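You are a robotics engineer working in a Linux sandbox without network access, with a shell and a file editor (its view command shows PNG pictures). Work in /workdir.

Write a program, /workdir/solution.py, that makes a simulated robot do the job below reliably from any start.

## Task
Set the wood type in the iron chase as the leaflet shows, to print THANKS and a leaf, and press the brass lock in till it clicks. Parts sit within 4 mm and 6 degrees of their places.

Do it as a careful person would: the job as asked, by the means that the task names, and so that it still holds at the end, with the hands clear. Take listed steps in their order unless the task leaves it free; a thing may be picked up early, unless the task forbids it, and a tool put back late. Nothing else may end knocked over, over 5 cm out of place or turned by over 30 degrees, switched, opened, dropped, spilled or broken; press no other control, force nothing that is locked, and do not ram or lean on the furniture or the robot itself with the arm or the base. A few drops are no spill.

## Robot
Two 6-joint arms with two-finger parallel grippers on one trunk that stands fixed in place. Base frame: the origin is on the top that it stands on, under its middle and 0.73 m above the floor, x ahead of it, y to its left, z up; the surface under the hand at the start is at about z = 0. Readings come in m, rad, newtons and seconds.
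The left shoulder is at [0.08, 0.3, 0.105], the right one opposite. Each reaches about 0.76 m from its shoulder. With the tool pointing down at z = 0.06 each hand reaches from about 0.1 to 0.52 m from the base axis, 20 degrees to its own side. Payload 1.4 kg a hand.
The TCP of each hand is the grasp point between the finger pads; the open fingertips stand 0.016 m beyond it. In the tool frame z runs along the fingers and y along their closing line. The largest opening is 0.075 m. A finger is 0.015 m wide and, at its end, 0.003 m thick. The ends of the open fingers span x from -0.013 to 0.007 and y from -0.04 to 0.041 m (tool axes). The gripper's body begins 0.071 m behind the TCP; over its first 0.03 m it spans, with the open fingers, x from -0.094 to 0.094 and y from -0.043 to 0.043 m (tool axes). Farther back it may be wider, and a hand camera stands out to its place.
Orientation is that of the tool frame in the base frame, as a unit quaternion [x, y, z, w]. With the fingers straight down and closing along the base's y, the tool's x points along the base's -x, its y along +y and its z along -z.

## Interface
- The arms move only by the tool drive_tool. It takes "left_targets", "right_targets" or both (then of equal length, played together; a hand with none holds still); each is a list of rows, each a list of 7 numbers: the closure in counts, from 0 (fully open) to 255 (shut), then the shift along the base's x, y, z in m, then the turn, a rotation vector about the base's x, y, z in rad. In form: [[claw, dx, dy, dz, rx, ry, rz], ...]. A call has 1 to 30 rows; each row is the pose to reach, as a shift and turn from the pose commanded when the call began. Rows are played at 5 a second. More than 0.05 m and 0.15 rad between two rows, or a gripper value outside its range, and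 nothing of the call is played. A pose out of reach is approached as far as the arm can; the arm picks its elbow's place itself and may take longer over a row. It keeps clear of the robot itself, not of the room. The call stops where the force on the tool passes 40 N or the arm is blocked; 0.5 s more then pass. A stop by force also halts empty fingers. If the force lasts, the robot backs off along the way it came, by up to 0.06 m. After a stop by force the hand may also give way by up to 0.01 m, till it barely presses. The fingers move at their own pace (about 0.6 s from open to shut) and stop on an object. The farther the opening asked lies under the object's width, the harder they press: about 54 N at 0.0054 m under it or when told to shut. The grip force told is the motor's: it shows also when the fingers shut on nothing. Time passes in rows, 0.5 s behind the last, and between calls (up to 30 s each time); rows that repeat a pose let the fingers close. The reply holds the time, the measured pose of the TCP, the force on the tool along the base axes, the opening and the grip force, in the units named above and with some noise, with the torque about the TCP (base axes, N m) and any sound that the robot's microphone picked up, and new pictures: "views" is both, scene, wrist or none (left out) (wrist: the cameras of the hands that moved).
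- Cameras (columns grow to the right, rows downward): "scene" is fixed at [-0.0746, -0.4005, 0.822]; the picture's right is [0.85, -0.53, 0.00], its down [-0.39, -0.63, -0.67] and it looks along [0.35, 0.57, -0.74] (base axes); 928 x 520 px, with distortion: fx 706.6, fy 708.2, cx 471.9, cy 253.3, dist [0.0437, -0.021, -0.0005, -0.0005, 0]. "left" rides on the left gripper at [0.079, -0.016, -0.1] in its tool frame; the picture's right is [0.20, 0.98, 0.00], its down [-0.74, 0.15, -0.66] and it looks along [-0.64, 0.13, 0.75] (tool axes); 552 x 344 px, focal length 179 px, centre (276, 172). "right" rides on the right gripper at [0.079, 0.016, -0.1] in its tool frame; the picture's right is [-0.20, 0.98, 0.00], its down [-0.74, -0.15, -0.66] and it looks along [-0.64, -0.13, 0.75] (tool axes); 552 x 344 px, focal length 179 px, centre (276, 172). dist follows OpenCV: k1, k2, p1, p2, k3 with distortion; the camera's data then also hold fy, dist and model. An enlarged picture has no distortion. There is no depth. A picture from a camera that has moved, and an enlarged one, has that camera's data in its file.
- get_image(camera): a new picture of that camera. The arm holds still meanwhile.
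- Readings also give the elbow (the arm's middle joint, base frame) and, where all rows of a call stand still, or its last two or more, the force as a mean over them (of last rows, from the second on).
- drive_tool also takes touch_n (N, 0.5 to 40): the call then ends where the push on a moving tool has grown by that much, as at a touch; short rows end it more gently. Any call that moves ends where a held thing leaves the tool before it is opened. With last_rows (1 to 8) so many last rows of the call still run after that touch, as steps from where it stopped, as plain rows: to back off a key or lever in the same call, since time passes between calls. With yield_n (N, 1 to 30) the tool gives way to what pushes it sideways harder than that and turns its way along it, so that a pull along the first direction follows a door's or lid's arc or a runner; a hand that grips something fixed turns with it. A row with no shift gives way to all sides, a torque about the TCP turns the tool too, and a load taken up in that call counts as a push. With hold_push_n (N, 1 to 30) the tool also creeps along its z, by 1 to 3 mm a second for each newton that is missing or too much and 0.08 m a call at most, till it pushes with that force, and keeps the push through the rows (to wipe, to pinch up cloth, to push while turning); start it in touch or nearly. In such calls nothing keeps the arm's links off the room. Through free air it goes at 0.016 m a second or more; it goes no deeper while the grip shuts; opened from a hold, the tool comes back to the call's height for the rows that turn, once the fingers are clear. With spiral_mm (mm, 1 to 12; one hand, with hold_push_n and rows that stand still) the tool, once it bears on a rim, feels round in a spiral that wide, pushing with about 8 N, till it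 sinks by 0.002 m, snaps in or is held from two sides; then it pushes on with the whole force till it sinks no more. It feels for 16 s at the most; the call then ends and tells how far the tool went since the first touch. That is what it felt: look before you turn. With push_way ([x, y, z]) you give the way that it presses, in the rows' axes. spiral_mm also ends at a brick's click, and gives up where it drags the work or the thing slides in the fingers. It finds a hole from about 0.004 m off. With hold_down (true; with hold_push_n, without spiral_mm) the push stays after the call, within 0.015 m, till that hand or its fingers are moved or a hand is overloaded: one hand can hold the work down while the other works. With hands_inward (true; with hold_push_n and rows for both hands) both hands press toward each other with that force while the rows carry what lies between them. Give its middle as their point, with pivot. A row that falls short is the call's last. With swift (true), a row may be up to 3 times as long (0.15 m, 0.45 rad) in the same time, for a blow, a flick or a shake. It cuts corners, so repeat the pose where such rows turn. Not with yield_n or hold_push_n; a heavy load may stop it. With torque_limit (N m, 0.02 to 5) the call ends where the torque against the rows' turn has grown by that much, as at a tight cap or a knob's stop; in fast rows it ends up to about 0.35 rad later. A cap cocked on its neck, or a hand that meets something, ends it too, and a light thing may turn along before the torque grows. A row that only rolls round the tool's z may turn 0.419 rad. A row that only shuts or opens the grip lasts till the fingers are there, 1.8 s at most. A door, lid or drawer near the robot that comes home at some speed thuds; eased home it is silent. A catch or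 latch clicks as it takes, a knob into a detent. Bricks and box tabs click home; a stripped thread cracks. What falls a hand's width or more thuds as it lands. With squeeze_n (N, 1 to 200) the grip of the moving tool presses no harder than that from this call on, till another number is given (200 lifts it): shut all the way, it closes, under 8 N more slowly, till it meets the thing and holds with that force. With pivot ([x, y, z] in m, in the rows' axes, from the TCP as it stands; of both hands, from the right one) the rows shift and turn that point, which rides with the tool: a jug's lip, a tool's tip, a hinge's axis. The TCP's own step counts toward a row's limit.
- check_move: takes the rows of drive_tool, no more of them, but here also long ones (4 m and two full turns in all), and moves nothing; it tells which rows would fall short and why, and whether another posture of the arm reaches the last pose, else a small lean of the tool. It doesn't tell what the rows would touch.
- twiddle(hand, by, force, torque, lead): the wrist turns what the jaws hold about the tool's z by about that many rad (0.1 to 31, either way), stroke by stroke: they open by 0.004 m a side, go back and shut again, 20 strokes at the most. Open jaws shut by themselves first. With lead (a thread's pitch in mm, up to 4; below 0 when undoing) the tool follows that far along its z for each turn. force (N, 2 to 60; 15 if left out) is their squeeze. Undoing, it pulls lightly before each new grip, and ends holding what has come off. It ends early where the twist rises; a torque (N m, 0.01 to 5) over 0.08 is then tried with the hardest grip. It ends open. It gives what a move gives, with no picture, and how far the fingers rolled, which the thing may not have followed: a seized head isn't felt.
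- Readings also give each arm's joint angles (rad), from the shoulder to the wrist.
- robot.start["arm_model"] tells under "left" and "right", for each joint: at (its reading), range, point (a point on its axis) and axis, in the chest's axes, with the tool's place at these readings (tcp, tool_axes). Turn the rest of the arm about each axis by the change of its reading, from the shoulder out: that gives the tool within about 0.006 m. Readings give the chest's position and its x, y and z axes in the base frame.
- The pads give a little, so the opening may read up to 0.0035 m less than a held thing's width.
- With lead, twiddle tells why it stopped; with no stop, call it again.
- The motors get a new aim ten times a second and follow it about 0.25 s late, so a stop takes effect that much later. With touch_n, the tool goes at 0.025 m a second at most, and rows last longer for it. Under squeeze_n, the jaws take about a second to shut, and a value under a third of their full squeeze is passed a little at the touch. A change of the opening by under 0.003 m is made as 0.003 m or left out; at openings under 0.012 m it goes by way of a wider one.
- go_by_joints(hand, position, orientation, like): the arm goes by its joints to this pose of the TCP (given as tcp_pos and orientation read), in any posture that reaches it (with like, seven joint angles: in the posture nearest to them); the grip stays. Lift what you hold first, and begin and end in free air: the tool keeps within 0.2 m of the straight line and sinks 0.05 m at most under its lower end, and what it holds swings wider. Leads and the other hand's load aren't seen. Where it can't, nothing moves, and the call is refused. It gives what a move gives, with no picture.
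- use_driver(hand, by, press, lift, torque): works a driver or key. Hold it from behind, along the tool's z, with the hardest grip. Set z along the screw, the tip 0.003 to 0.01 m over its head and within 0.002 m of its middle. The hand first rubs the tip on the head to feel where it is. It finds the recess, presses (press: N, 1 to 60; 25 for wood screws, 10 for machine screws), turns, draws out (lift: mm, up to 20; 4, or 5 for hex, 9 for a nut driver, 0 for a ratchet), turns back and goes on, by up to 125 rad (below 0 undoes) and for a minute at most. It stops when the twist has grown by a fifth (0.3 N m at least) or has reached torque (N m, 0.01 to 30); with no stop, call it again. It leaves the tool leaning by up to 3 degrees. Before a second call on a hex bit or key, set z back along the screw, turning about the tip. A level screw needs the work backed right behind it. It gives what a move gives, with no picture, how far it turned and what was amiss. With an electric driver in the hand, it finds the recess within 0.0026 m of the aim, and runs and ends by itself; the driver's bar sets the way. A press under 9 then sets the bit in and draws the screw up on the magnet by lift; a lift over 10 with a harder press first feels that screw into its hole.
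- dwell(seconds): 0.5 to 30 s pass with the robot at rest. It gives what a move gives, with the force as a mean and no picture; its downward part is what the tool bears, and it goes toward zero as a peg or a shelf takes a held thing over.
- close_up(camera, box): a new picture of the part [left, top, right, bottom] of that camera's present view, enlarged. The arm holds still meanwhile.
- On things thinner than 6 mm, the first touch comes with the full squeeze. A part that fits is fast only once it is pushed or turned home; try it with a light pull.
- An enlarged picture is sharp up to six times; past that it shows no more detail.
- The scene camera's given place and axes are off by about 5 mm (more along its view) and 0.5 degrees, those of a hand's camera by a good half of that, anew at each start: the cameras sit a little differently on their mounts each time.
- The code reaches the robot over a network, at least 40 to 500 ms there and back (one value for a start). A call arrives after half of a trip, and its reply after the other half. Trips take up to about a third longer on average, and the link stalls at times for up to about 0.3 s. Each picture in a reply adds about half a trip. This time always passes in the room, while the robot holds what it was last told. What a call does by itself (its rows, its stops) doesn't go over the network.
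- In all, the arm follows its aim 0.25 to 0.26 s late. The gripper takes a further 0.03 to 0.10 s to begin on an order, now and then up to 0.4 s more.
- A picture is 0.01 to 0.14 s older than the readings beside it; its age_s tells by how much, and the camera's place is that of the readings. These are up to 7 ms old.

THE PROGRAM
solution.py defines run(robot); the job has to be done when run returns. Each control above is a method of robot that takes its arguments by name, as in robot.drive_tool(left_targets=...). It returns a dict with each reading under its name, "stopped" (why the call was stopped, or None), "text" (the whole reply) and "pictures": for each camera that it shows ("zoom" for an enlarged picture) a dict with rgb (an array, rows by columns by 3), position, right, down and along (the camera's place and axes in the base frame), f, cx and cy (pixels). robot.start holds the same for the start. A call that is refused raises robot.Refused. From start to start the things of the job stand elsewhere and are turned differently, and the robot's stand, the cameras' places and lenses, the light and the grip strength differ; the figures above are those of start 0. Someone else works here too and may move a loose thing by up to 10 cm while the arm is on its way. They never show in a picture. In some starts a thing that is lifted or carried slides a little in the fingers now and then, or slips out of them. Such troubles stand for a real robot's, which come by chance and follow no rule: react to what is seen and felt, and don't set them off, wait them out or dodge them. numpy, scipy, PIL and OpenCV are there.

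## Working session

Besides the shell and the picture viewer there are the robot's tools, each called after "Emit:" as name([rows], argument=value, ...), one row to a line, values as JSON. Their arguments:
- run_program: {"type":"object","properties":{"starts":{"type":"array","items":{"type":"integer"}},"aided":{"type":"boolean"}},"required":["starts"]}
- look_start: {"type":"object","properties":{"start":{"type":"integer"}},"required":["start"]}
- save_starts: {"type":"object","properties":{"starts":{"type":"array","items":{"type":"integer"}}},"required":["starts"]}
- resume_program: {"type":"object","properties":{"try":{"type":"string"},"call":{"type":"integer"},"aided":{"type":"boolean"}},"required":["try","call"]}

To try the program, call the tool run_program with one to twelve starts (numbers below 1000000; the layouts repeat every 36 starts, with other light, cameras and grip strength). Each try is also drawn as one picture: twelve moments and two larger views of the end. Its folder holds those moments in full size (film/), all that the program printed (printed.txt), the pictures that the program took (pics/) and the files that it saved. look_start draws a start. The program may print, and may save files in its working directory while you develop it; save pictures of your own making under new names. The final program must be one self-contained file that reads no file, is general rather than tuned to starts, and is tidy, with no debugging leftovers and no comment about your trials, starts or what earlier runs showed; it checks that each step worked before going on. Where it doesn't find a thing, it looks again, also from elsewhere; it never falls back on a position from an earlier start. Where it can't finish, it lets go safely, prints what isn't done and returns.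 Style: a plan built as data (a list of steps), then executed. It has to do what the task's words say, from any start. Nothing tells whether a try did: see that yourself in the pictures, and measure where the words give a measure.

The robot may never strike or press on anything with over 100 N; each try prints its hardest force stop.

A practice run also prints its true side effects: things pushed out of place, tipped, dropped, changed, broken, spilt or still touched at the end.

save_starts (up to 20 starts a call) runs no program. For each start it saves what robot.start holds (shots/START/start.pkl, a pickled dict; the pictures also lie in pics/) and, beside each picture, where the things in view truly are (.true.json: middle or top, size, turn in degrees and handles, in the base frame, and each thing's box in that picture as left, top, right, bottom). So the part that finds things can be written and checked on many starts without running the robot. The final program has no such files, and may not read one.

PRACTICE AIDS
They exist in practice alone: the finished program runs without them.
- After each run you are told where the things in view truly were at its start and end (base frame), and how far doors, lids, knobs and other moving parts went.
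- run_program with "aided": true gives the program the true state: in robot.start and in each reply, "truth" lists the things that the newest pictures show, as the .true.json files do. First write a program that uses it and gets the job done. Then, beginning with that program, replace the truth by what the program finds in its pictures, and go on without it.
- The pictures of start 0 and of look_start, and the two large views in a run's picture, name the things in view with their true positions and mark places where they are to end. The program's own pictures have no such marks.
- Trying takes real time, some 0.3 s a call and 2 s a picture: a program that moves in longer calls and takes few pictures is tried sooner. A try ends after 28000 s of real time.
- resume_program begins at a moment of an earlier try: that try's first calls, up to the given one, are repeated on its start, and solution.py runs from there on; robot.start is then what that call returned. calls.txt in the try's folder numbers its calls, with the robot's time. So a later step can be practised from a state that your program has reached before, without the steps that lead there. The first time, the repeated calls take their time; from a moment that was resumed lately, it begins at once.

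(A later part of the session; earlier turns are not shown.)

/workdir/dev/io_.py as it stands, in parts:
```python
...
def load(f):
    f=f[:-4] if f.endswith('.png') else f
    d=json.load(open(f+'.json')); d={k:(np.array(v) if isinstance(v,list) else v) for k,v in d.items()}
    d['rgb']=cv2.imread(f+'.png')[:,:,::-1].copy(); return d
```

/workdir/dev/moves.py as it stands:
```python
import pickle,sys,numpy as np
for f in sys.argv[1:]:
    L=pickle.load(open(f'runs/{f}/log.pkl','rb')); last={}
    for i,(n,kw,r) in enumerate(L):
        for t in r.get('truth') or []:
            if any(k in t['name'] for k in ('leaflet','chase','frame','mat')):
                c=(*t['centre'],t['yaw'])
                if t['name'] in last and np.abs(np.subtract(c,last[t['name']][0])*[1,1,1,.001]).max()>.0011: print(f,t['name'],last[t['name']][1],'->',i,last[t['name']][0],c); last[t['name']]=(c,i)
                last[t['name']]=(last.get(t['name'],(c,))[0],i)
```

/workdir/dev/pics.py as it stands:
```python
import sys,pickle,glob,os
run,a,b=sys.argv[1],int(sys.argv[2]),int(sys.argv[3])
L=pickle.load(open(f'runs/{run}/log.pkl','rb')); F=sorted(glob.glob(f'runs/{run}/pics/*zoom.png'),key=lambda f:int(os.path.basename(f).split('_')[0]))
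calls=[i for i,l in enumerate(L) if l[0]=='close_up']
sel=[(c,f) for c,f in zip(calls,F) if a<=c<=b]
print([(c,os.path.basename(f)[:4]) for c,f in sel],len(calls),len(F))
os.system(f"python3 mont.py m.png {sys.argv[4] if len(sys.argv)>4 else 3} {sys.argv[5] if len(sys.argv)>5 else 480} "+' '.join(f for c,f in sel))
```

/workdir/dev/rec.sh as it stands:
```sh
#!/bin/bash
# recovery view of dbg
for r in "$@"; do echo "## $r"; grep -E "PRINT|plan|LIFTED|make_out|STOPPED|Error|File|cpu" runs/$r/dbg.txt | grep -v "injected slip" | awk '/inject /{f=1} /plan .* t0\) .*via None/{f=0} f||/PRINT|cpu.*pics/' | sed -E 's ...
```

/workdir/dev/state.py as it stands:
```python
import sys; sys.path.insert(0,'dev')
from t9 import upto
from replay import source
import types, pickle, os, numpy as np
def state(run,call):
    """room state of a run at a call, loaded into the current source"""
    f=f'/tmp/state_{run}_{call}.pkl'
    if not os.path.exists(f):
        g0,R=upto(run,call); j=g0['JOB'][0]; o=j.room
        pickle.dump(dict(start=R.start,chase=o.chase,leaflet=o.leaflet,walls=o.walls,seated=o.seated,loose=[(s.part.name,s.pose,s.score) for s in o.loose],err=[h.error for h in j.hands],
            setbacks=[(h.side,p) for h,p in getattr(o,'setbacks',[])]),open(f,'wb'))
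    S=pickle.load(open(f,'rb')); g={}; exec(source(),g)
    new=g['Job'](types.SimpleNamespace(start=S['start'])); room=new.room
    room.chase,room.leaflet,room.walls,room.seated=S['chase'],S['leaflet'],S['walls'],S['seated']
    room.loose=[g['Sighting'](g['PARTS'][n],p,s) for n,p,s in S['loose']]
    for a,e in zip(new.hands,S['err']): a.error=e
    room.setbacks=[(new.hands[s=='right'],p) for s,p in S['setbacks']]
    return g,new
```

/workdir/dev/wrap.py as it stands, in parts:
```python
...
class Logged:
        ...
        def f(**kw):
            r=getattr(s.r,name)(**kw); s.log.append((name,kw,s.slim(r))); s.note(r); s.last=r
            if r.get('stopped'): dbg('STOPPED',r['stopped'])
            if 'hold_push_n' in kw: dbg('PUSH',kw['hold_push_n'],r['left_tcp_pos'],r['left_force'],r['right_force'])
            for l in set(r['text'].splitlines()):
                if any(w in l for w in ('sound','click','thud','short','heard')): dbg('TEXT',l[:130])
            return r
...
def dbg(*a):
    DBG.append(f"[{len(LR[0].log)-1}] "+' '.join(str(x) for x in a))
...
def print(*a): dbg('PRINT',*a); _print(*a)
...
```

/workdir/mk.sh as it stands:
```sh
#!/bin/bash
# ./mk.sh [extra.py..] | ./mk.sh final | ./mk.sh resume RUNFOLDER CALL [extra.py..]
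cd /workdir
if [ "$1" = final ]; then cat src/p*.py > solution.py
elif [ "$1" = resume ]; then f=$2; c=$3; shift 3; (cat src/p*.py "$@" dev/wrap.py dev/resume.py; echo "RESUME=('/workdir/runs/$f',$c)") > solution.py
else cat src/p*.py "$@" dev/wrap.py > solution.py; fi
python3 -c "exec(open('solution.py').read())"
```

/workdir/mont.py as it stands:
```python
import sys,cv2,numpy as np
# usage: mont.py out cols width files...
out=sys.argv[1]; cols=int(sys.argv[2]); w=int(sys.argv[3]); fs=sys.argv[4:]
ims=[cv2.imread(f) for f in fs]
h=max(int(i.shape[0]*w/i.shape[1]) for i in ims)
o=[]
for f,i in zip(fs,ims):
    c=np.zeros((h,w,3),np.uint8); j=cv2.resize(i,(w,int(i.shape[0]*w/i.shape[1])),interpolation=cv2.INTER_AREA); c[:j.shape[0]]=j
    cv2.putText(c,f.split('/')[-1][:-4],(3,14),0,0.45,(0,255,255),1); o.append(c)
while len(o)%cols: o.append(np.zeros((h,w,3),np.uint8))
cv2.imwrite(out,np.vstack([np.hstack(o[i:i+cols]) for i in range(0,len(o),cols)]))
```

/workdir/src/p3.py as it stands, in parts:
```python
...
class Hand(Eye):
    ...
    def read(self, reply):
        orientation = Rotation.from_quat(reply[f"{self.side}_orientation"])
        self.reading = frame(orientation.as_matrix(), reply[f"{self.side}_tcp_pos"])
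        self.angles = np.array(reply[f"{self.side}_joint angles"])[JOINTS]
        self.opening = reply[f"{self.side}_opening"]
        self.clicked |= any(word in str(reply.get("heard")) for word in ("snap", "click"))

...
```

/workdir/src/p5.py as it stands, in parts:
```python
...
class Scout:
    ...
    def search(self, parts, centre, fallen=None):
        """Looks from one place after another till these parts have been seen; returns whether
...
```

```bash
cd /workdir && dev/rec.sh 022_start17 | head -80; grep -n "TEXT" runs/022_start17/dbg.txt | cut -c1-200 | head -20
```

```text
## 022_start17
[0] PRINT scenario {'leaf': ['chase', 0, 12, 18, 0], 'K': ['chase', 0, -14, 18, 0], 'A': ['chase', 0, 16, 20, 0], 'T': ['chase', -20, 0, 18, 0], 'lock': ['table', -60, 0,
[61] PRINT inject leaf ['chase', 0, 12, 18, 0] (361,190,42 -90d t0)
[67] plan leaf (364,189,20 -90d t37) left y90 lean7 w30/30 g8 c0 e0.1 via (250,118,0 0d t0)
[80]   watch leaf:0.86/133 LIFTED 0.029 (361,189,58 -91d t34)
[223] PRINT inject K ['chase', 0, -14, 18, 0] (337,144,41 -90d t0)
[229] plan K (337,144,20 -90d t35) left y-0 lean0 w32/40 g8 c3 e3.0 via (250,136,9 -0d t35)
[240] PRINT K: the fingers closed to 0.022 m on the K; trying again
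[243] plan K (339,146,20 -90d t34) left y-180 lean0 w32/40 g8 c3 e3.1 via (253,137,9 30d t34)
[249] PRINT K: the K lies otherwise than it seemed; trying again
[250] plan K (333,145,26 90d t90) left y0 lean2 w23/23 g8 c0 e0.2 via (250,154,16 0d t90)
[262]   watch K:1.00/44 LIFTED 0.0223 (331,146,66 90d t91)
[272] plan K (249,153,16 0d t90) right y90 lean30 w22/22 g8 c0 e1.1 via (245,143,7 90d t24)
[279] PRINT K: the K lies otherwise than it seemed; trying again
[297]   make_out (249,159,16 -180d t90) -> (249,159,16 -180d t90) up [ 0.0 -1.0  0.0] TRUE k [238 135  16] -180d t90
[297] plan K (249,159,16 -180d t90) right y-90 lean30 w22/22 g8 c0 e1.1 via (245,193,7 -90d t24)
[317]   watch K:0.98/186 K:0.88/166 K:0.99/186 LIFTED 0.0208 (249,159,67 178d t90)
[319] PRINT K: the right hand has no clear way to (0.233, 0.193, 0.031); trying again
[322] STOPPED stopped in row 14 (right hand): the
[322] PRINT K: the right arm stopped in row 14 (right hand): the
[342]   make_out (150,247,11 -71d t90) -> (150,247,11 -71d t90) up [ 0.3 -0.9  0.0] TRUE k [142 226  11] -178d t90
[342] plan K (150,247,11 -71d t90) left y0 lean30 w32/32 g8 c0 e1.4 via (221,190,4 30d t24)
[355]   watch K:1.00/151 LIFTED 0.031 (147,245,62 35d t90)
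[365] PRINT set: the K could not be taken; trying again
[499] PRINT inject A ['chase', 0, 16, 20, 0] (366,96,46 -91d t0)
[505] plan A (360,97,25 -87d t69) left y90 lean9 w26/26 g8 c0 e1.8 via (250,122,7 -0d t24)
[510] PRINT A: there is less room around the A than it seemed; trying again
[511] plan A (361,98,25 -87d t70) left y90 lean10 w26/26 g8 c1.5 e1.8 via (250,122,7 -0d t24)
[524]   watch A:0.96/110 LIFTED 0.0243 (358,100,65 -87d t70)
[657] PRINT inject T ['chase', -20, 0, 18, 0] (350,73,39 -90d t1)
[666] STOPPED stopped in row 4 (left hand): the
[666] PRINT T: the left arm stopped in row 4 (left hand): the
[761] PRINT inject lock ['table', -60, 0, 0] (259,239,53 -17d t25)
[781]   make_out (287,231,0 163d t0) -> (276,234,11 163d t90) up [ 1.0 -0.3  0.0] TRUE lock [276 223  11] -17d t90
[781] plan lock (276,234,11 163d t90) left y180 lean30 w32/32 g8 c0 e7.8 via (245,218,4 180d t24)
[796]   watch lock:0.93/142 LIFTED 0.0316 (275,236,43 143d t89)
[805] PRINT lock: the left hand has no clear way to (0.238, 0.218, 0.026); trying again
[814] PRINT lock: the left hand has no clear way to (0.250, 0.230, 0.026); trying again
[894] PRINT The type is set and the lock has clicked home.
[898] cpu 56 pics 279
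108:[318] TEXT right hand would fall short: row 20, 21, 22, 23 (row 20: the arm would meet the other arm; short by 0.002 m and 0.07 rad; no clear
109:[319] TEXT right hand would fall short: row 16 (row 16: the arm would meet the other arm; short by 0.032 m and 0.0 rad; no clear posture reac
242:[761] TEXT left hand out of reach, approached as far as the arm can: row 5 (row 5: the arm would meet the robot's body; short by 0.0 m and 0.
250:[793] TEXT left hand out of reach, approached as far as the arm can: row 5 (row 5: joint 4 at its end (1 is at the shoulder); short by 0.006 
251:[794] TEXT left hand out of reach, approached as far as the arm can: row 1 (row 1: joint 4 at its end (1 is at the shoulder); short by 0.009 
252:[795] TEXT left hand out of reach, approached as far as the arm can: row 1 (row 1: joint 4 at its end (1 is at the shoulder); short by 0.009 
254:[797] TEXT left hand out of reach, approached as far as the arm can: row 1 (row 1: joint 4 at its end (1 is at the shoulder); short by 0.01 m
255:[798] TEXT left hand out of reach, approached as far as the arm can: row 1 (row 1: joint 4 at its end (1 is at the shoulder); short by 0.009 
256:[799] TEXT left hand out of reach, approached as far as the arm can: row 1 (row 1: joint 4 at its end (1 is at the shoulder); short by 0.008 
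257:[800] TEXT left hand would fall short: row 1, 15 (row 1: joint 4 at its end (1 is at the shoulder); short by 0.017 m and 0.0 rad; no clear po
258:[801] TEXT left hand would fall short: row 1, 16 (row 1: joint 4 at its end (1 is at the shoulder); short by 0.017 m and 0.0 rad; no clear po
259:[802] TEXT left hand would fall short: row 1, 17 (row 1: joint 4 at its end (1 is at the shoulder); short by 0.017 m and 0.0 rad; no clear po
260:[803] TEXT left hand would fall short: row 1, 17 (row 1: joint 4 at its end (1 is at the shoulder); short by 0.017 m and 0.0 rad; no clear po
261:[804] TEXT left hand would fall short: row 1, 17 (row 1: joint 4 at its end (1 is at the shoulder); short by 0.018 m and 0.0 rad; no clear po
262:[805] TEXT left hand would fall short: row 1, 2, 3, 4, 20 (row 1: joint 4 at its end (1 is at the shoulder); short by 0.035 m and 0.0 rad; no
264:[807] TEXT left hand out of reach, approached as far as the arm can: row 1 (row 1: joint 4 at its end (1 is at the shoulder); short by 0.007 
265:[808] TEXT left hand out of reach, approached as far as the arm can: row 1 (row 1: joint 4 at its end (1 is at the shoulder); short by 0.007 
266:[809] TEXT left hand out of reach, approached as far as the arm can: row 1 (row 1: joint 4 at its end (1 is at the shoulder); short by 0.007 
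267:[810] TEXT left hand would fall short: row 1, 2 (row 1: joint 4 at its end (1 is at the shoulder); short by 0.014 m and 0.0 rad; another post
268:[811] TEXT left hand would fall short: row 1, 2 (row 1: joint 4 at its end (1 is at the shoulder); short by 0.014 m and 0.0 rad; another post
```

```bash
cd /workdir && python3 - <<'E'
import pickle,numpy as np
L=pickle.load(open('runs/022_start17/log.pkl','rb'))
def show(a,b,side):
  for i in range(a,b+1):
    name,kw,r=L[i]
    if name=='drive_tool':
        print(i,(np.array(r[side+'_tcp_pos'])*1000).round(0),r.get(side+'_force'),r.get(side+'_opening'),np.round(r[side+'_joint angles'],2),[k for k in kw][0][:1],len(list(kw.values())[0]),r.get('heard',''))
    else: print(i,name)
show(312,324,'right'); print(); show(658,668,'left'); print(); show(783,816,'left')
print(L[0][2]['arm_model']['left']['range'])
E
sed -n '/inject T/,/===== lock/p' runs/022_start17/dbg.txt | cut -c1-200 | head -12;  sed -n '/^\[781\] plan/,/^\[83/p' runs/022_start17/dbg.txt | grep -v TEXT| cut -c1-200 | head -12
```

```text
312 close_up
313 [237. 134.  41.] [0.5, 0.2, -0.4] 0.0379 [ 1.13  0.5   0.    1.58  0.56  1.33 -0.39] r 3 
314 close_up
315 [237. 134.  41.] [0.1, 0.5, -0.5] 0.021 [ 1.14  0.49  0.    1.58  0.56  1.34 -0.39] r 3 
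316 [238. 134.  91.] [0.5, -0.1, -0.4] 0.0208 [ 1.13  0.46  0.    1.43  0.75  1.34 -0.39] r 7 
317 close_up
318 check_move
319 check_move
320 [239. 137.  93.] [-0.7, -0.6, 0.4] 0.0208 [ 1.13  0.47  0.    1.41  0.76  1.34 -0.39] r 2 
321 check_move
322 [243. 127.  96.] [-1.4, -1.1, -0.8] 0.0 [0.95 0.54 0.   1.39 0.83 1.11 0.75] r 20 
323 [243. 127.  96.] [-0.1, 0.4, -0.6] 0.0 [0.95 0.54 0.   1.39 0.83 1.11 0.75] r 2 
324 [243. 127.  96.] [0.0, 0.8, 0.5] 0.0475 [0.95 0.54 0.   1.39 0.83 1.11 0.75] r 3 

658 [344.  60.  67.] [0.2, -0.8, 0.2] 0.0389 [ 0.79  0.5   0.    1.43  1.2   1.58 -0.83] l 3 
659 [344.  60.  67.] [0.1, -1.1, -0.6] 0.0389 [ 0.79  0.5   0.    1.43  1.2   1.58 -0.83] l 4 
660 [344.  60.  68.] [-0.2, -0.8, 0.4] 0.0309 [ 0.79  0.5   0.    1.43  1.2   1.58 -0.83] l 3 
661 [344.  61.  67.] [0.5, 0.1, 0.6] 0.0309 [ 0.79  0.5   0.    1.43  1.2   1.58 -0.83] l 2 
662 [344.  61.  77.] [-0.3, -1.1, -0.4] 0.0309 [ 0.79  0.5   0.    1.4   1.24  1.58 -0.83] l 4 
663 check_move
664 [241.  81.  80.] [-0.1, -0.8, -0.1] 0.0309 [0.78 0.16 0.   1.82 1.13 1.57 0.72] l 16 
665 close_up
666 [240.  82.  46.] [0.6, -0.9, 1.7] 0.0 [0.77 0.18 0.   1.95 0.98 1.57 0.72] l 6 
667 [240.  82.  46.] [-0.1, -0.1, -0.3] 0.0 [0.77 0.18 0.   1.95 0.98 1.57 0.72] l 2 
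668 [240.  82.  46.] [-0.1, 0.0, 0.3] 0.0479 [0.78 0.18 0.   1.95 0.98 1.57 0.72] l 3 

783 check_move
784 [283. 220.  64.] [-0.9, 1.2, -0.7] 0.0477 [ 0.33  0.51  0.    1.62  1.5   1.54 -0.03] l 22 
785 close_up
786 [279. 223.  46.] [-0.3, 0.2, -0.6] 0.0477 [ 0.34  0.54  0.    1.67  1.44  1.56 -0.02] l 4 
787 close_up
788 [280. 222.  31.] [-0.1, 0.0, 3.4] 0.0475 [ 0.34  0.57  0.    1.69  1.4   1.56 -0.02] l 4 
789 [280. 222.  30.] [2.8, -0.1, 7.8] 0.0475 [ 0.34  0.57  0.    1.69  1.4   1.56 -0.02] l 3 
790 close_up
791 [279. 222.  31.] [-0.1, 0.2, 2.7] 0.0477 [ 0.34  0.57  0.    1.69  1.4   1.56 -0.02] l 2 
792 [278. 221.  32.] [-1.4, 0.2, 1.8] 0.0316 [ 0.34  0.57  0.    1.69  1.41  1.55 -0.02] l 3 
793 [281. 222.  64.] [0.2, 0.7, -1.6] 0.0316 [ 0.34  0.52  0.    1.62  1.51  1.56 -0.02] l 7 
794 [281. 222.  64.] [1.2, -0.1, -2.4] 0.0316 [ 0.34  0.52  0.    1.62  1.51  1.56 -0.02] l 4 
795 [281. 222.  66.] [1.1, -0.3, -2.0] 0.0316 [ 0.34  0.51  0.    1.62  1.51  1.56 -0.02] l 4 
796 close_up
797 [281. 222.  67.] [1.9, 0.1, -0.7] 0.0316 [ 0.34  0.5   0.    1.62  1.51  1.56 -0.01] l 4 
798 [281. 222.  67.] [0.5, -1.1, -0.9] 0.0316 [ 0.34  0.5   0.    1.62  1.51  1.56 -0.01] l 4 
799 [280. 222.  68.] [3.5, -2.0, -1.9] 0.0316 [ 0.34  0.5   0.    1.63  1.51  1.56 -0.01] l 4 
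800 check_move
801 check_move
802 check_move
803 check_move
804 check_move
805 check_move
806 [279. 222.  68.] [1.3, -0.5, -1.9] 0.0316 [ 0.34  0.5   0.    1.63  1.51  1.56 -0.01] l 2 
807 [280. 222.  70.] [0.1, -0.4, -1.4] 0.0316 [ 0.34  0.49  0.    1.63  1.51  1.56 -0.01] l 4 
808 [279. 223.  70.] [4.0, -2.3, -1.6] 0.0316 [ 0.34  0.49  0.    1.63  1.51  1.56 -0.01] l 4 
809 [278. 222.  72.] [4.0, -2.1, -1.5] 0.0316 [ 0.34  0.48  0.    1.64  1.52  1.57 -0.01] l 4 
810 check_move
811 check_move
812 check_move
813 check_move
814 check_move
815 [278. 222.  72.] [1.5, 0.5, -2.1] 0.0316 [ 0.34  0.48  0.    1.63  1.52  1.57 -0.01] l 2 
816 [278. 222.  72.] [1.3, -0.8, -0.7] 0.0316 [ 0.34  0.48  0.    1.64  1.52  1.57 -0.01] l 4 
[[-2.58309, 3.01942], [-1.53589, 2.05949], [0.0, 0.0], [0.03491, 3.05433], [-1.53589, 1.53589], [0.03491, 3.10669], [-2.05949, 2.05949]]
[657] PRINT inject T ['chase', -20, 0, 18, 0] (350,73,39 -90d t1)
[660] PRINT T: injected slip; trying again
[665]   is_free True (250,93,0 0d t0)
[666] STOPPED stopped in row 4 (left hand): the held thing left the tool; the commanded pose is now the measured one
[666] PRINT T: the left arm stopped in row 4 (left hand): the held thing left the tool; the commanded pose is now the measured one; trying again
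[670]   id left {T0.77 lock0.45} T:0.99/148 -> T 0.91 (249,93,0 0d t1) TRUE t [241  87  12] 0d t0
[670] plan T (249,93,0 0d t0) left y0 lean0 w32/32 g8 c0 e0.0 via None cpu 48
[673]   id left {T0.81 lock0.46} T:0.99/148 -> T 0.91 (249,92,0 -0d t1) TRUE t [241  87  12] 0d t0
[676]   id left {T0.83 lock0.49} T:1.00/149 -> T 0.92 (249,92,-0 0d t0) TRUE t [241  87  12] 0d t0
[682]   watch T:0.99/148 LIFTED 0.0309 (247,94,50 1d t1) held [ 0.2 -1.1 -0.3 -0.3  0.1 -2.0] lag [ 1.4 -0.4 -1.5]
[686]   watch ch:1.00/167 ch:0.97/154 H:0.99/121 inch [-0.2 -0.5  0.2 60.3  0.3 55.4] held [ 0.2 -1.1 -0.3 -0.2  0.2 -1.9] lag [0.0 0.0 0.0]
[688]   watch ch:0.97/165 H:0.95/114 inch [-0.0  0.1  0.2 64.5  1.3 41.3] held [ 0.2 -1.1 -0.3 -0.2  0.2 -2.0] lag [-0.5 -0.5 -0.8]
[781] plan lock (276,234,11 163d t90) left y180 lean30 w32/32 g8 c0 e7.8 via (245,218,4 180d t24) cpu 52
[785]   sight lock:0.93/142 (272,237,11 163d t90) TRUE lock [276 223  11] -17d t90
[787]   sight lock:0.99/150 (272,236,11 163d t90) TRUE lock [276 223  11] -17d t90
[796]   watch lock:0.93/142 LIFTED 0.0316 (275,236,43 143d t89) held [ 0.0 -0.4  0.4 -6.1  0.3  8.6] lag [0.0 0.0 0.0]
[805] PRINT lock: the left hand has no clear way to (0.238, 0.218, 0.026); trying again
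[814] PRINT lock: the left hand has no clear way to (0.250, 0.230, 0.026); trying again
[824]   is_free True (246,215,4 -150d t24)
[830] plan lock (259,220,0 -150d t0) left y180 lean0 w32/32 g8 c0 e0.0 via None cpu 53
```

```bash
cd /workdir && ./mk.sh && mkdir -p bak/src_023 && cp src/*.py bak/src_023/; cat dev/brief.sh
```

```text
#!/bin/bash
# brief view of dbg
for f in "$@"; do echo "## $f"; grep -E 'PRINT|STOPPED|TEXT|PUSH|plan|cpu|Error|File' runs/$f/dbg.txt | cut -c1-150; done
```

Emit:
run_program(starts=[10,18,19,1,4,7], aided=true)

```text
start 10: the program ran to its end; ended at 631 s after 477 calls; force stops 0; side effects: none; picture: runs/023_start10/film.png
truly, at the start (base frame, m): leaf block middle [0.061, 0.65, 0.012], turned 7.0 degrees; letter s block middle [0.367, 0.486, 0.012], turned 115.0 degrees; letter k block middle [0.218, 0.451, 0.012], turned -155.0 degrees; letter n block middle [0.311, 0.35, 0.012], turned 19.0 degrees; letter a block middle [0.326, 0.229, 0.012], turned -111.0 degrees; letter h block middle [0.366, 0.635, 0.012], turned -44.0 degrees; letter t block middle [0.169, 0.622, 0.012], turned 142.0 degrees; leaf pane middle [0.43, -0.264, 0.01], turned -93.0 degrees; leaf pane middle [0.295, -0.276, 0.01], turned 38.0 degrees; leaf pane middle [0.429, 0.172, 0.01], turned 134.0 degrees; leaf pane middle [0.295, 0.165, 0.01], turned 91.0 degrees; thanks type leaflet middle [0.539, 0.491, 0.133], turned -79.0 degrees; leaf pane middle [0.194, -0.258, 0.01], turned -94.0 degrees; leaf pane middle [0.43, 0.093, 0.01], turned 35.0 degrees; leaf pane middle [0.315, 0.093, 0.01], turned -165.0 degrees; leaf frame middle [0.31, -0.092, 0.006], turned -90.0 degrees
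truly, at the end (base frame, m): leaf block middle [0.289, 0.59, 0.024], turned -90.0 degrees; letter s block middle [0.29, 0.565, 0.024], turned 90.0 degrees; letter k block middle [0.29, 0.544, 0.024], turned -90.0 degrees; letter n block middle [0.289, 0.521, 0.024], turned 90.0 degrees; letter a block middle [0.29, 0.496, 0.024], turned -90.0 degrees; letter h block middle [0.29, 0.472, 0.024], turned -90.0 degrees; letter t block middle [0.29, 0.449, 0.024], turned -90.0 degrees; brass lock middle [0.29, 0.426, 0.023], turned 90.0 degrees; leaf pane middle [0.295, -0.276, 0.01], turned 38.0 degrees; leaf pane middle [0.194, -0.258, 0.01], turned -94.0 degrees; leaf pane middle [0.295, 0.165, 0.01], turned 91.0 degrees; leaf pane middle [0.43, -0.264, 0.01], turned -93.0 degrees; iron chase middle [0.29, 0.51, 0.012], turned -90.0 degrees; leaf frame middle [0.31, -0.092, 0.006], turned -90.0 degrees; leaf pane middle [0.429, 0.172, 0.01], turned 134.0 degrees; large silicone mat middle [0.31, -0.09, 0.001], turned -90.0 degrees
S: the S does not sit as it should; trying again
lock: the right hand has no clear way to (0.122, 0.239, 0.027); trying again
The type is set and the lock has clicked home.

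start 18: the program ran to its end; ended at 509 s after 444 calls; force stops 0; side effects: none; picture: runs/023_start18/film.png
truly, at the start (base frame, m): leaf block middle [0.233, 0.348, 0.012], turned 112.0 degrees; letter s block middle [0.162, -0.073, 0.012], turned 89.0 degrees; letter k block middle [0.354, 0.308, 0.012], turned -158.0 degrees; letter n block middle [0.313, -0.01, 0.012], turned 50.0 degrees; letter a block middle [0.22, 0.076, 0.012], turned 106.0 degrees; letter h block middle [0.291, 0.401, 0.012], turned -62.0 degrees; letter t block middle [0.289, 0.319, 0.012], turned 12.0 degrees; brass lock middle [0.386, -0.048, 0.011], turned 54.0 degrees; leaf pane middle [0.365, -0.257, 0.01], turned -165.0 degrees; leaf pane middle [0.48, -0.257, 0.01], turned 35.0 degrees; leaf pane middle [0.345, -0.185, 0.01], turned 91.0 degrees; iron chase middle [0.34, 0.16, 0.012], turned -90.0 degrees; leaf pane middle [0.479, -0.178, 0.01], turned 134.0 degrees; thanks type leaflet middle [0.567, 0.213, 0.133], turned -93.0 degrees; leaf pane middle [0.25, -0.279, 0.01], turned 74.0 degrees; large silicone mat middle [0.36, -0.44, 0.001], turned -90.0 degrees
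truly, at the end (base frame, m): leaf block middle [0.34, 0.24, 0.024], turned -90.0 degrees; letter s block middle [0.341, 0.215, 0.024], turned 90.0 degrees; letter k block middle [0.341, 0.194, 0.024], turned -90.0 degrees; letter n block middle [0.34, 0.171, 0.024], turned -90.0 degrees; letter a block middle [0.34, 0.146, 0.024], turned -90.0 degrees; letter h block middle [0.34, 0.122, 0.024], turned -90.0 degrees; letter t block middle [0.341, 0.1, 0.024], turned -89.0 degrees; brass lock middle [0.34, 0.076, 0.023], turned 90.0 degrees; leaf pane middle [0.25, -0.279, 0.01], turned 74.0 degrees; leaf pane middle [0.237, -0.191, 0.01], turned 89.0 degrees; leaf pane middle [0.365, -0.257, 0.01], turned -165.0 degrees; leaf pane middle [0.345, -0.185, 0.01], turned 91.0 degrees; iron chase middle [0.34, 0.16, 0.012], turned -90.0 degrees; leaf frame middle [0.36, -0.442, 0.006], turned -90.0 degrees; large silicone mat middle [0.36, -0.44, 0.001], turned -90.0 degrees; leaf pane middle [0.48, -0.257, 0.01], turned 35.0 degrees
leaf: the leaf lies otherwise than it seemed; trying again
The type is set and the lock has clicked home.

start 19: the program ran to its end; ended at 619 s after 474 calls; force stops 0; side effects: none; picture: runs/023_start19/film.png
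truly, at the start (base frame, m): leaf block middle [0.509, 0.322, 0.012], turned 64.0 degrees; letter s block middle [0.327, -0.042, 0.012], turned -135.0 degrees; letter k block middle [0.26, 0.079, 0.012], turned 8.0 degrees; letter n block middle [0.223, -0.162, 0.012], turned 144.0 degrees; letter a block middle [0.143, 0.062, 0.012], turned -23.0 degrees; letter h block middle [0.394, 0.271, 0.012], turned -146.0 degrees; letter t block middle [0.244, 0.27, 0.012], turned 126.0 degrees; brass lock middle [0.383, -0.121, 0.011], turned -152.0 degrees; leaf pane middle [0.365, -0.307, 0.01], turned -165.0 degrees; leaf pane middle [0.48, -0.307, 0.01], turned 35.0 degrees; leaf pane middle [0.345, -0.235, 0.01], turned 91.0 degrees; leaf pane middle [0.479, -0.228, 0.01], turned 134.0 degrees; leaf pane middle [0.25, -0.329, 0.01], turned 74.0 degrees; leaf pane middle [0.237, -0.241, 0.01], turned 89.0 degrees; iron chase middle [0.34, 0.11, 0.012], turned -90.0 degrees; large silicone mat middle [0.36, -0.49, 0.001], turned -90.0 degrees
truly, at the end (base frame, m): leaf block middle [0.34, 0.19, 0.024], turned -90.0 degrees; letter s block middle [0.34, 0.165, 0.024], turned 90.0 degrees; letter k block middle [0.34, 0.144, 0.024], turned -90.0 degrees; letter n block middle [0.34, 0.121, 0.024], turned 90.0 degrees; letter a block middle [0.341, 0.096, 0.024], turned -90.0 degrees; letter h block middle [0.341, 0.072, 0.024], turned 90.0 degrees; letter t block middle [0.34, 0.05, 0.024], turned -90.0 degrees; brass lock middle [0.34, 0.026, 0.023], turned -91.0 degrees; leaf pane middle [0.25, -0.329, 0.01], turned 74.0 degrees; leaf pane middle [0.237, -0.241, 0.01], turned 89.0 degrees; leaf pane middle [0.365, -0.307, 0.01], turned -165.0 degrees; leaf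 pane middle [0.345, -0.235, 0.01], turned 91.0 degrees; iron chase middle [0.34, 0.11, 0.012], turned -90.0 degrees; large silicone mat middle [0.36, -0.49, 0.001], turned -90.0 degrees; leaf frame middle [0.36, -0.492, 0.006], turned -90.0 degrees; leaf pane middle [0.48, -0.307, 0.01], turned 35.0 degrees
The type is set and the lock has clicked home.

start 1: the program ran to its end; ended at 447 s after 428 calls; force stops 0; side effects: none; picture: runs/023_start1/film.png
truly, at the start (base frame, m): leaf block middle [0.298, 0.357, 0.012], turned 142.0 degrees; letter s block middle [0.096, -0.049, 0.012], turned 43.0 degrees; letter k block middle [0.392, 0.09, 0.012], turned -158.0 degrees; letter n block middle [0.387, -0.054, 0.012], turned 128.0 degrees; letter a block middle [0.18, 0.123, 0.012], turned -36.0 degrees; letter h block middle [0.073, 0.141, 0.012], turned 10.0 degrees; letter t block middle [0.236, -0.052, 0.012], turned -97.0 degrees; brass lock middle [0.379, 0.201, 0.011], turned -173.0 degrees; leaf pane middle [0.43, -0.307, 0.01], turned 35.0 degrees; leaf pane middle [0.429, -0.228, 0.01], turned 134.0 degrees; leaf pane middle [0.315, -0.307, 0.01], turned -165.0 degrees; leaf pane middle [0.295, -0.235, 0.01], turned 91.0 degrees; iron chase middle [0.29, 0.11, 0.012], turned -90.0 degrees; thanks type leaflet middle [0.534, 0.096, 0.133], turned -94.0 degrees; large silicone mat middle [0.31, -0.49, 0.001], turned -90.0 degrees; leaf frame middle [0.31, -0.492, 0.006], turned -90.0 degrees
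truly, at the end (base frame, m): leaf block middle [0.29, 0.19, 0.024], turned -90.0 degrees; letter s block middle [0.291, 0.165, 0.024], turned -90.0 degrees; letter k block middle [0.29, 0.144, 0.024], turned -90.0 degrees; letter n block middle [0.29, 0.121, 0.024], turned 90.0 degrees; letter a block middle [0.291, 0.096, 0.024], turned -90.0 degrees; letter h block middle [0.29, 0.072, 0.024], turned -90.0 degrees; letter t block middle [0.29, 0.05, 0.024], turned -90.0 degrees; brass lock middle [0.29, 0.026, 0.023], turned 89.0 degrees; leaf pane middle [0.315, -0.307, 0.01], turned -165.0 degrees; leaf pane middle [0.2, -0.329, 0.01], turned 74.0 degrees; leaf pane middle [0.295, -0.235, 0.01], turned 91.0 degrees; leaf pane middle [0.187, -0.241, 0.01], turned 89.0 degrees; leaf pane middle [0.43, -0.307, 0.01], turned 35.0 degrees; leaf pane middle [0.429, -0.228, 0.01], turned 134.0 degrees; iron chase middle [0.29, 0.11, 0.012], turned -90.0 degrees; large silicone mat middle [0.31, -0.49, 0.001], turned -90.0 degrees
The type is set and the lock has clicked home.

start 4: the program ran to its end; ended at 540 s after 412 calls; force stops 0; side effects: none; picture: runs/023_start4/film.png
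truly, at the start (base frame, m): leaf block middle [0.37, 0.155, 0.012], turned 60.0 degrees; letter s block middle [0.256, -0.051, 0.012], turned 51.0 degrees; letter k block middle [0.304, 0.257, 0.012], turned -97.0 degrees; letter n block middle [0.3, -0.133, 0.012], turned -47.0 degrees; letter a block middle [0.067, -0.105, 0.012], turned 31.0 degrees; letter h block middle [0.381, 0.216, 0.012], turned -144.0 degrees; letter t block middle [0.191, 0.064, 0.012], turned 61.0 degrees; brass lock middle [0.281, 0.37, 0.011], turned 123.0 degrees; leaf pane middle [0.43, -0.307, 0.01], turned 35.0 degrees; leaf pane middle [0.429, -0.228, 0.01], turned 134.0 degrees; leaf pane middle [0.315, -0.307, 0.01], turned -165.0 degrees; leaf pane middle [0.295, -0.235, 0.01], turned 91.0 degrees; leaf pane middle [0.2, -0.329, 0.01], turned 74.0 degrees; iron chase middle [0.29, 0.11, 0.012], turned -90.0 degrees; thanks type leaflet middle [0.528, 0.095, 0.133], turned -90.0 degrees; large silicone mat middle [0.31, -0.49, 0.001], turned -90.0 degrees
truly, at the end (base frame, m): leaf block middle [0.291, 0.19, 0.024], turned -90.0 degrees; letter s block middle [0.29, 0.165, 0.024], turned -90.0 degrees; letter k block middle [0.291, 0.144, 0.024], turned -90.0 degrees; letter n block middle [0.291, 0.121, 0.024], turned -90.0 degrees; letter a block middle [0.29, 0.096, 0.024], turned -90.0 degrees; letter h block middle [0.291, 0.072, 0.024], turned 90.0 degrees; letter t block middle [0.291, 0.05, 0.024], turned -90.0 degrees; brass lock middle [0.29, 0.026, 0.023], turned 90.0 degrees; leaf pane middle [0.315, -0.307, 0.01], turned -165.0 degrees; leaf pane middle [0.2, -0.329, 0.01], turned 74.0 degrees; leaf pane middle [0.295, -0.235, 0.01], turned 91.0 degrees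; leaf pane middle [0.187, -0.241, 0.01], turned 89.0 degrees; leaf pane middle [0.43, -0.307, 0.01], turned 35.0 degrees; leaf pane middle [0.429, -0.228, 0.01], turned 134.0 degrees; iron chase middle [0.29, 0.11, 0.012], turned -90.0 degrees; large silicone mat middle [0.31, -0.49, 0.001], turned -90.0 degrees
The type is set and the lock has clicked home.

start 7: the program ran to its end; ended at 470 s after 428 calls; force stops 0; side effects: none; picture: runs/023_start7/film.png
truly, at the start (base frame, m): leaf block middle [0.39, 0.329, 0.012], turned -100.0 degrees; letter s block middle [0.276, 0.115, 0.012], turned 178.0 degrees; letter k block middle [0.191, 0.115, 0.012], turned 142.0 degrees; letter n block middle [0.511, -0.101, 0.012], turned -110.0 degrees; letter a block middle [0.218, -0.063, 0.012], turned 130.0 degrees; letter h block middle [0.264, 0.261, 0.012], turned 78.0 degrees; letter t block middle [0.235, 0.343, 0.012], turned 93.0 degrees; brass lock middle [0.183, -0.206, 0.011], turned -75.0 degrees; leaf pane middle [0.365, -0.307, 0.01], turned -165.0 degrees; leaf pane middle [0.48, -0.307, 0.01], turned 35.0 degrees; leaf pane middle [0.345, -0.235, 0.01], turned 91.0 degrees; leaf pane middle [0.479, -0.228, 0.01], turned 134.0 degrees; thanks type leaflet middle [0.543, 0.17, 0.133], turned -88.0 degrees; leaf pane middle [0.25, -0.329, 0.01], turned 74.0 degrees; leaf pane middle [0.237, -0.241, 0.01], turned 89.0 degrees; iron chase middle [0.34, 0.11, 0.012], turned -90.0 degrees
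truly, at the end (base frame, m): leaf block middle [0.341, 0.19, 0.024], turned -90.0 degrees; letter s block middle [0.34, 0.165, 0.024], turned 90.0 degrees; letter k block middle [0.34, 0.144, 0.024], turned -90.0 degrees; letter n block middle [0.34, 0.121, 0.024], turned 90.0 degrees; letter a block middle [0.34, 0.096, 0.024], turned -90.0 degrees; letter h block middle [0.34, 0.072, 0.024], turned -90.0 degrees; letter t block middle [0.34, 0.05, 0.024], turned -90.0 degrees; brass lock middle [0.34, 0.026, 0.023], turned -90.0 degrees; leaf pane middle [0.25, -0.329, 0.01], turned 74.0 degrees; leaf pane middle [0.237, -0.241, 0.01], turned 89.0 degrees; leaf pane middle [0.365, -0.307, 0.01], turned -165.0 degrees; leaf pane middle [0.345, -0.235, 0.01], turned 91.0 degrees; iron chase middle [0.34, 0.11, 0.012], turned -90.0 degrees; large silicone mat middle [0.36, -0.49, 0.001], turned -90.0 degrees; leaf frame middle [0.36, -0.492, 0.006], turned -90.0 degrees; leaf pane middle [0.48, -0.307, 0.01], turned 35.0 degrees
The type is set and the lock has clicked home.
```

```bash
cd /workdir && python3 dev/moves.py 023_start10 023_start18 023_start19 023_start1 023_start4 023_start7 | cut -c1-220; dev/brief.sh 023_start10 | cut -c1-140; sed -n '/===== S/,/does not sit/p' runs/023_start10/dbg.txt | cut -c1-200 | tail -9; sed -n '/===== leaf/,/otherwise/p' runs/023_start18/dbg.txt | cut -c1-250; grep "leaf " runs/023_start18/dbg.txt | head -3 | cut -c1-200
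```

```text
## 023_start10
[33] plan leaf (60,648,0 7d t0) left y180 lean0 w32/32 g8 c0 e0.0 via None cpu 7
[77] plan S (367,481,0 114d t0) left y0 lean0 w32/32 g8 c0 e0.0 via None cpu 8
[115] PRINT S: the S does not sit as it should; trying again
[117] plan S (290,557,12 90d t0) left y0 lean0 w32/32 g8 c0 e0.2 via None cpu 10
[162] plan K (217,448,0 -155d t0) left y180 lean0 w32/32 g8 c0 e0.0 via None cpu 12
[200] plan N (310,345,0 19d t0) left y0 lean0 w32/32 g8 c0 e0.0 via None cpu 13
[249] plan A (325,223,0 -111d t0) left y180 lean0 w32/32 g8 c0 e0.0 via None cpu 15
[287] plan H (366,632,0 136d t0) left y0 lean0 w32/32 g8 c0 e0.3 via None cpu 17
[328] plan T (170,618,0 141d t0) left y180 lean0 w32/32 g8 c0 e0.0 via None cpu 19
[381] plan lock (120,247,0 21d t0) right y90 lean45 w22/22 g4 c1.5 e4.5 via (200,254,3 -0d t9) cpu 29
[385] TEXT right hand would fall short: row 15, 16 (row 15: the arm would meet the robot's body; short by 0.006 m and 0.017 rad; no clear po
[386] TEXT right hand would fall short: row 17, 18 (row 17: the arm would meet the robot's body; short by 0.016 m and 0.0 rad; no clear post
[387] TEXT right hand would fall short: row 19, 20 (row 19: the arm would meet the robot's body; short by 0.015 m and 0.0 rad; no clear post
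[388] TEXT right hand would fall short: row 20, 21 (row 20: the arm would meet the robot's body; short by 0.017 m and 0.0 rad; no clear post
[389] TEXT right hand would fall short: row 20, 21 (row 20: the arm would meet the robot's body; short by 0.017 m and 0.0 rad; no clear post
[390] TEXT right hand would fall short: row 11, 12, 13, 14, 15, 16, 17, 21, 22 (row 11: the arm would meet the robot's body; short by 0.018 
[390] PRINT lock: the right hand has no clear way to (0.122, 0.239, 0.027); trying again
[391] plan lock (120,247,0 21d t0) left y0 lean38 w32/32 g4 c3 e5.8 via (175,331,0 60d t2) cpu 32
[415] plan lock (174,332,0 60d t0) left y0 lean0 w32/32 g8 c0 e0.0 via None cpu 33
[460] PUSH 20 [0.2894, 0.4271, 0.049] [-1.6, -3.7, 19.9] [1.1, -0.1, -0.6]
[460] TEXT heard: snap
[474] PRINT The type is set and the lock has clicked home.
[477] cpu 35 pics 176
[95]   watch ch:1.00/172 leaf:1.00/20 inch [  0.1  -0.3   0.1 -45.9  -3.3  40.0] held [-0.1  0.2  0.1  0.4  0.3 -1.8] lag [2.4 0.7 1.0]
[97]   watch ch:0.99/142 leaf:1.00/16 inch [  0.3   0.0   0.1 -46.1   0.3  36.6] held [-0.1  0.2  0.1  0.4  0.3 -1.8] lag [ 1.8  0.7 -1.5]
[99]   watch ch:1.00/130 leaf:0.97/31 inch [  0.4   0.0   0.1 -46.8   0.9  30.2] held [-0.1  0.3  0.1  0.4  0.3 -1.8] lag [ 1.2 -0.0 -1.8]
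[101]   watch ch:0.96/127 leaf:0.92/34 inch [  0.1  -0.2   0.3 -45.9   0.3  26.8] held [-0.1  0.3  0.1  0.4  0.3 -1.8] lag [ 0.7  0.8 -0.6]
[103]   watch ch:0.98/119 leaf:0.85/34 inch [  0.0  -0.2   0.3 -46.5   0.1  18.3] held [-0.1  0.3  0.1  0.4  0.3 -1.8] lag [ 1.5  0.2 -1.0]
[106]   watch ch:0.97/117 leaf:0.91/61 inch [ -0.5  -1.8  -0.1 -55.4  -0.2  17.1] held [-0.1  0.3  0.1  0.4  0.3 -1.9] lag [ 2.2  8.8 -2.2]
[109]   watch ch:0.97/112 leaf:0.94/51 inch [ -0.5  -2.5   0.1 -52.1  -0.3  13.9] held [-0.1  0.3  0.1  0.4  0.3 -1.9] lag [ 1.7  9.2 -8.0]
[115]   faults ['S'] ch:1.00/251 ch:0.83/154 leaf:0.95/117 S:1.00/83 leaf [ 0.8  1.0 -0.2 -1.3  0.0  0.1] S [ 0.6  0.1 -0.4 -4.2  0.4  1.3]
[115] PRINT S: the S does not sit as it should; trying again
[52] ===== leaf 
[53] plan leaf (248,353,0 -68d t0) left y0 lean0 w32/32 g8 c0 e0.0 via None cpu 30
[60]   id left {leaf0.78 A0.63} leaf:0.98/207 A:0.55/114 -> leaf 0.90 (245,351,-2 112d t0) TRUE leaf [233 348  12] 112d t0
[60] PRINT leaf: the leaf lies otherwise than it seemed; trying again
[41]   id scene {lock0.85 K0.71} K:0.46/78 -> None at [232.0 330.0] TRUE leaf [233 348  12] 112d t0
[46]   id right {leaf0.80 K0.78} leaf:0.89/170 K:0.83/137 S:0.76/129 -> leaf 0.86 (248,354,0 -68d t1) TRUE leaf [233 348  12] 112d t0
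[52] ===== leaf 
```

```bash
cd /workdir && cat > dev/slide.py <<'E'
import re,sys,numpy as np
for run in sys.argv[1:]:
    L=open(f'runs/{run}/dbg.txt').read().splitlines(); W=[]; name=None; out=[]
    for l in L:
        m=re.search(r'===== (\w+)',l)
        if m: name=m[1]; W=[]
        m=re.search(r'watch .* inch \[(.*?)\] held \[(.*?)\] lag \[(.*?)\]',l)
        if m: W.append([np.array(x.split(),float) for x in m.groups()])
        m=re.search(r'faults .* (\w+) \[([^\]]*)\]$',l)
        if m and W and m[1]==name and name!='lock':
            a,b=W[-2],W[-1]; f=np.array(m[2].split(),float)
            out.append(f"{name}:z{a[0][5]:.0f}>{b[0][5]:.0f} dx{b[0][3]-a[0][3]:+.1f} lag{b[2][2]:.0f} f{f[3]:+.1f}"); W=[]
    print(run[4:],' | '.join(out))
E
python3 dev/slide.py 023_start10 023_start18 023_start19 023_start1 023_start4 023_start7
```

```text
start10 leaf:z16>14 dx+0.1 lag-8 f-0.7 | S:z17>14 dx+3.3 lag-8 f-4.2 | S:z15>12 dx+0.6 lag-7 f-2.8 | K:z14>14 dx+0.4 lag-6 f-0.8 | N:z15>13 dx+0.9 lag-6 f-1.9 | A:z14>13 dx+2.6 lag-6 f-0.3 | H:z14>13 dx+0.9 lag-7 f-1.2 | T:z15>15 dx+0.8 lag-8 f-1.3
start18 leaf:z18>18 dx+0.2 lag-13 f-0.9 | S:z17>17 dx+0.1 lag-12 f-1.0 | K:z18>18 dx+1.4 lag-13 f-3.2 | N:z19>19 dx+0.9 lag-16 f-3.3 | A:z16>16 dx+1.2 lag-11 f-0.5 | H:z18>18 dx+0.5 lag-16 f+0.6 | T:z17>17 dx+0.6 lag-12 f-0.1
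start19 leaf:z14>13 dx+0.3 lag-6 f-2.0 | S:z14>14 dx+0.3 lag-8 f-1.0 | K:z15>15 dx+0.1 lag-10 f-0.8 | N:z16>16 dx+0.6 lag-9 f-1.0 | A:z15>15 dx+0.8 lag-8 f-1.0 | H:z14>14 dx+1.1 lag-7 f-0.5 | T:z7>7 dx+1.3 lag2 f-0.1
start1 leaf:z15>13 dx+0.6 lag-8 f-0.6 | S:z15>14 dx+0.2 lag-7 f-0.8 | K:z16>16 dx+1.5 lag-8 f-1.4 | N:z16>16 dx+0.8 lag-8 f-1.3 | A:z15>14 dx+1.1 lag-6 f-1.3 | H:z14>14 dx+0.6 lag-8 f-0.0 | T:z16>10 dx-4.0 lag-8 f+0.2
start4 leaf:z15>15 dx+0.2 lag-8 f-1.0 | S:z16>15 dx+0.4 lag-8 f-0.5 | K:z16>16 dx+1.3 lag-10 f-0.5 | N:z14>13 dx+0.0 lag-7 f-0.5 | A:z16>15 dx+1.2 lag-10 f-1.0 | H:z15>14 dx+0.7 lag-7 f-1.4 | T:z14>14 dx+0.9 lag-5 f-0.6
start7 leaf:z14>12 dx+0.2 lag-5 f-1.3 | S:z13>13 dx+0.2 lag-7 f-0.9 | K:z16>14 dx+1.3 lag-8 f-2.0 | N:z16>16 dx+0.7 lag-11 f-1.5 | A:z16>14 dx+0.0 lag-7 f+0.3 | H:z15>15 dx+0.4 lag-7 f+0.1 | T:z12>3 dx-5.3 lag-3 f-0.0
```

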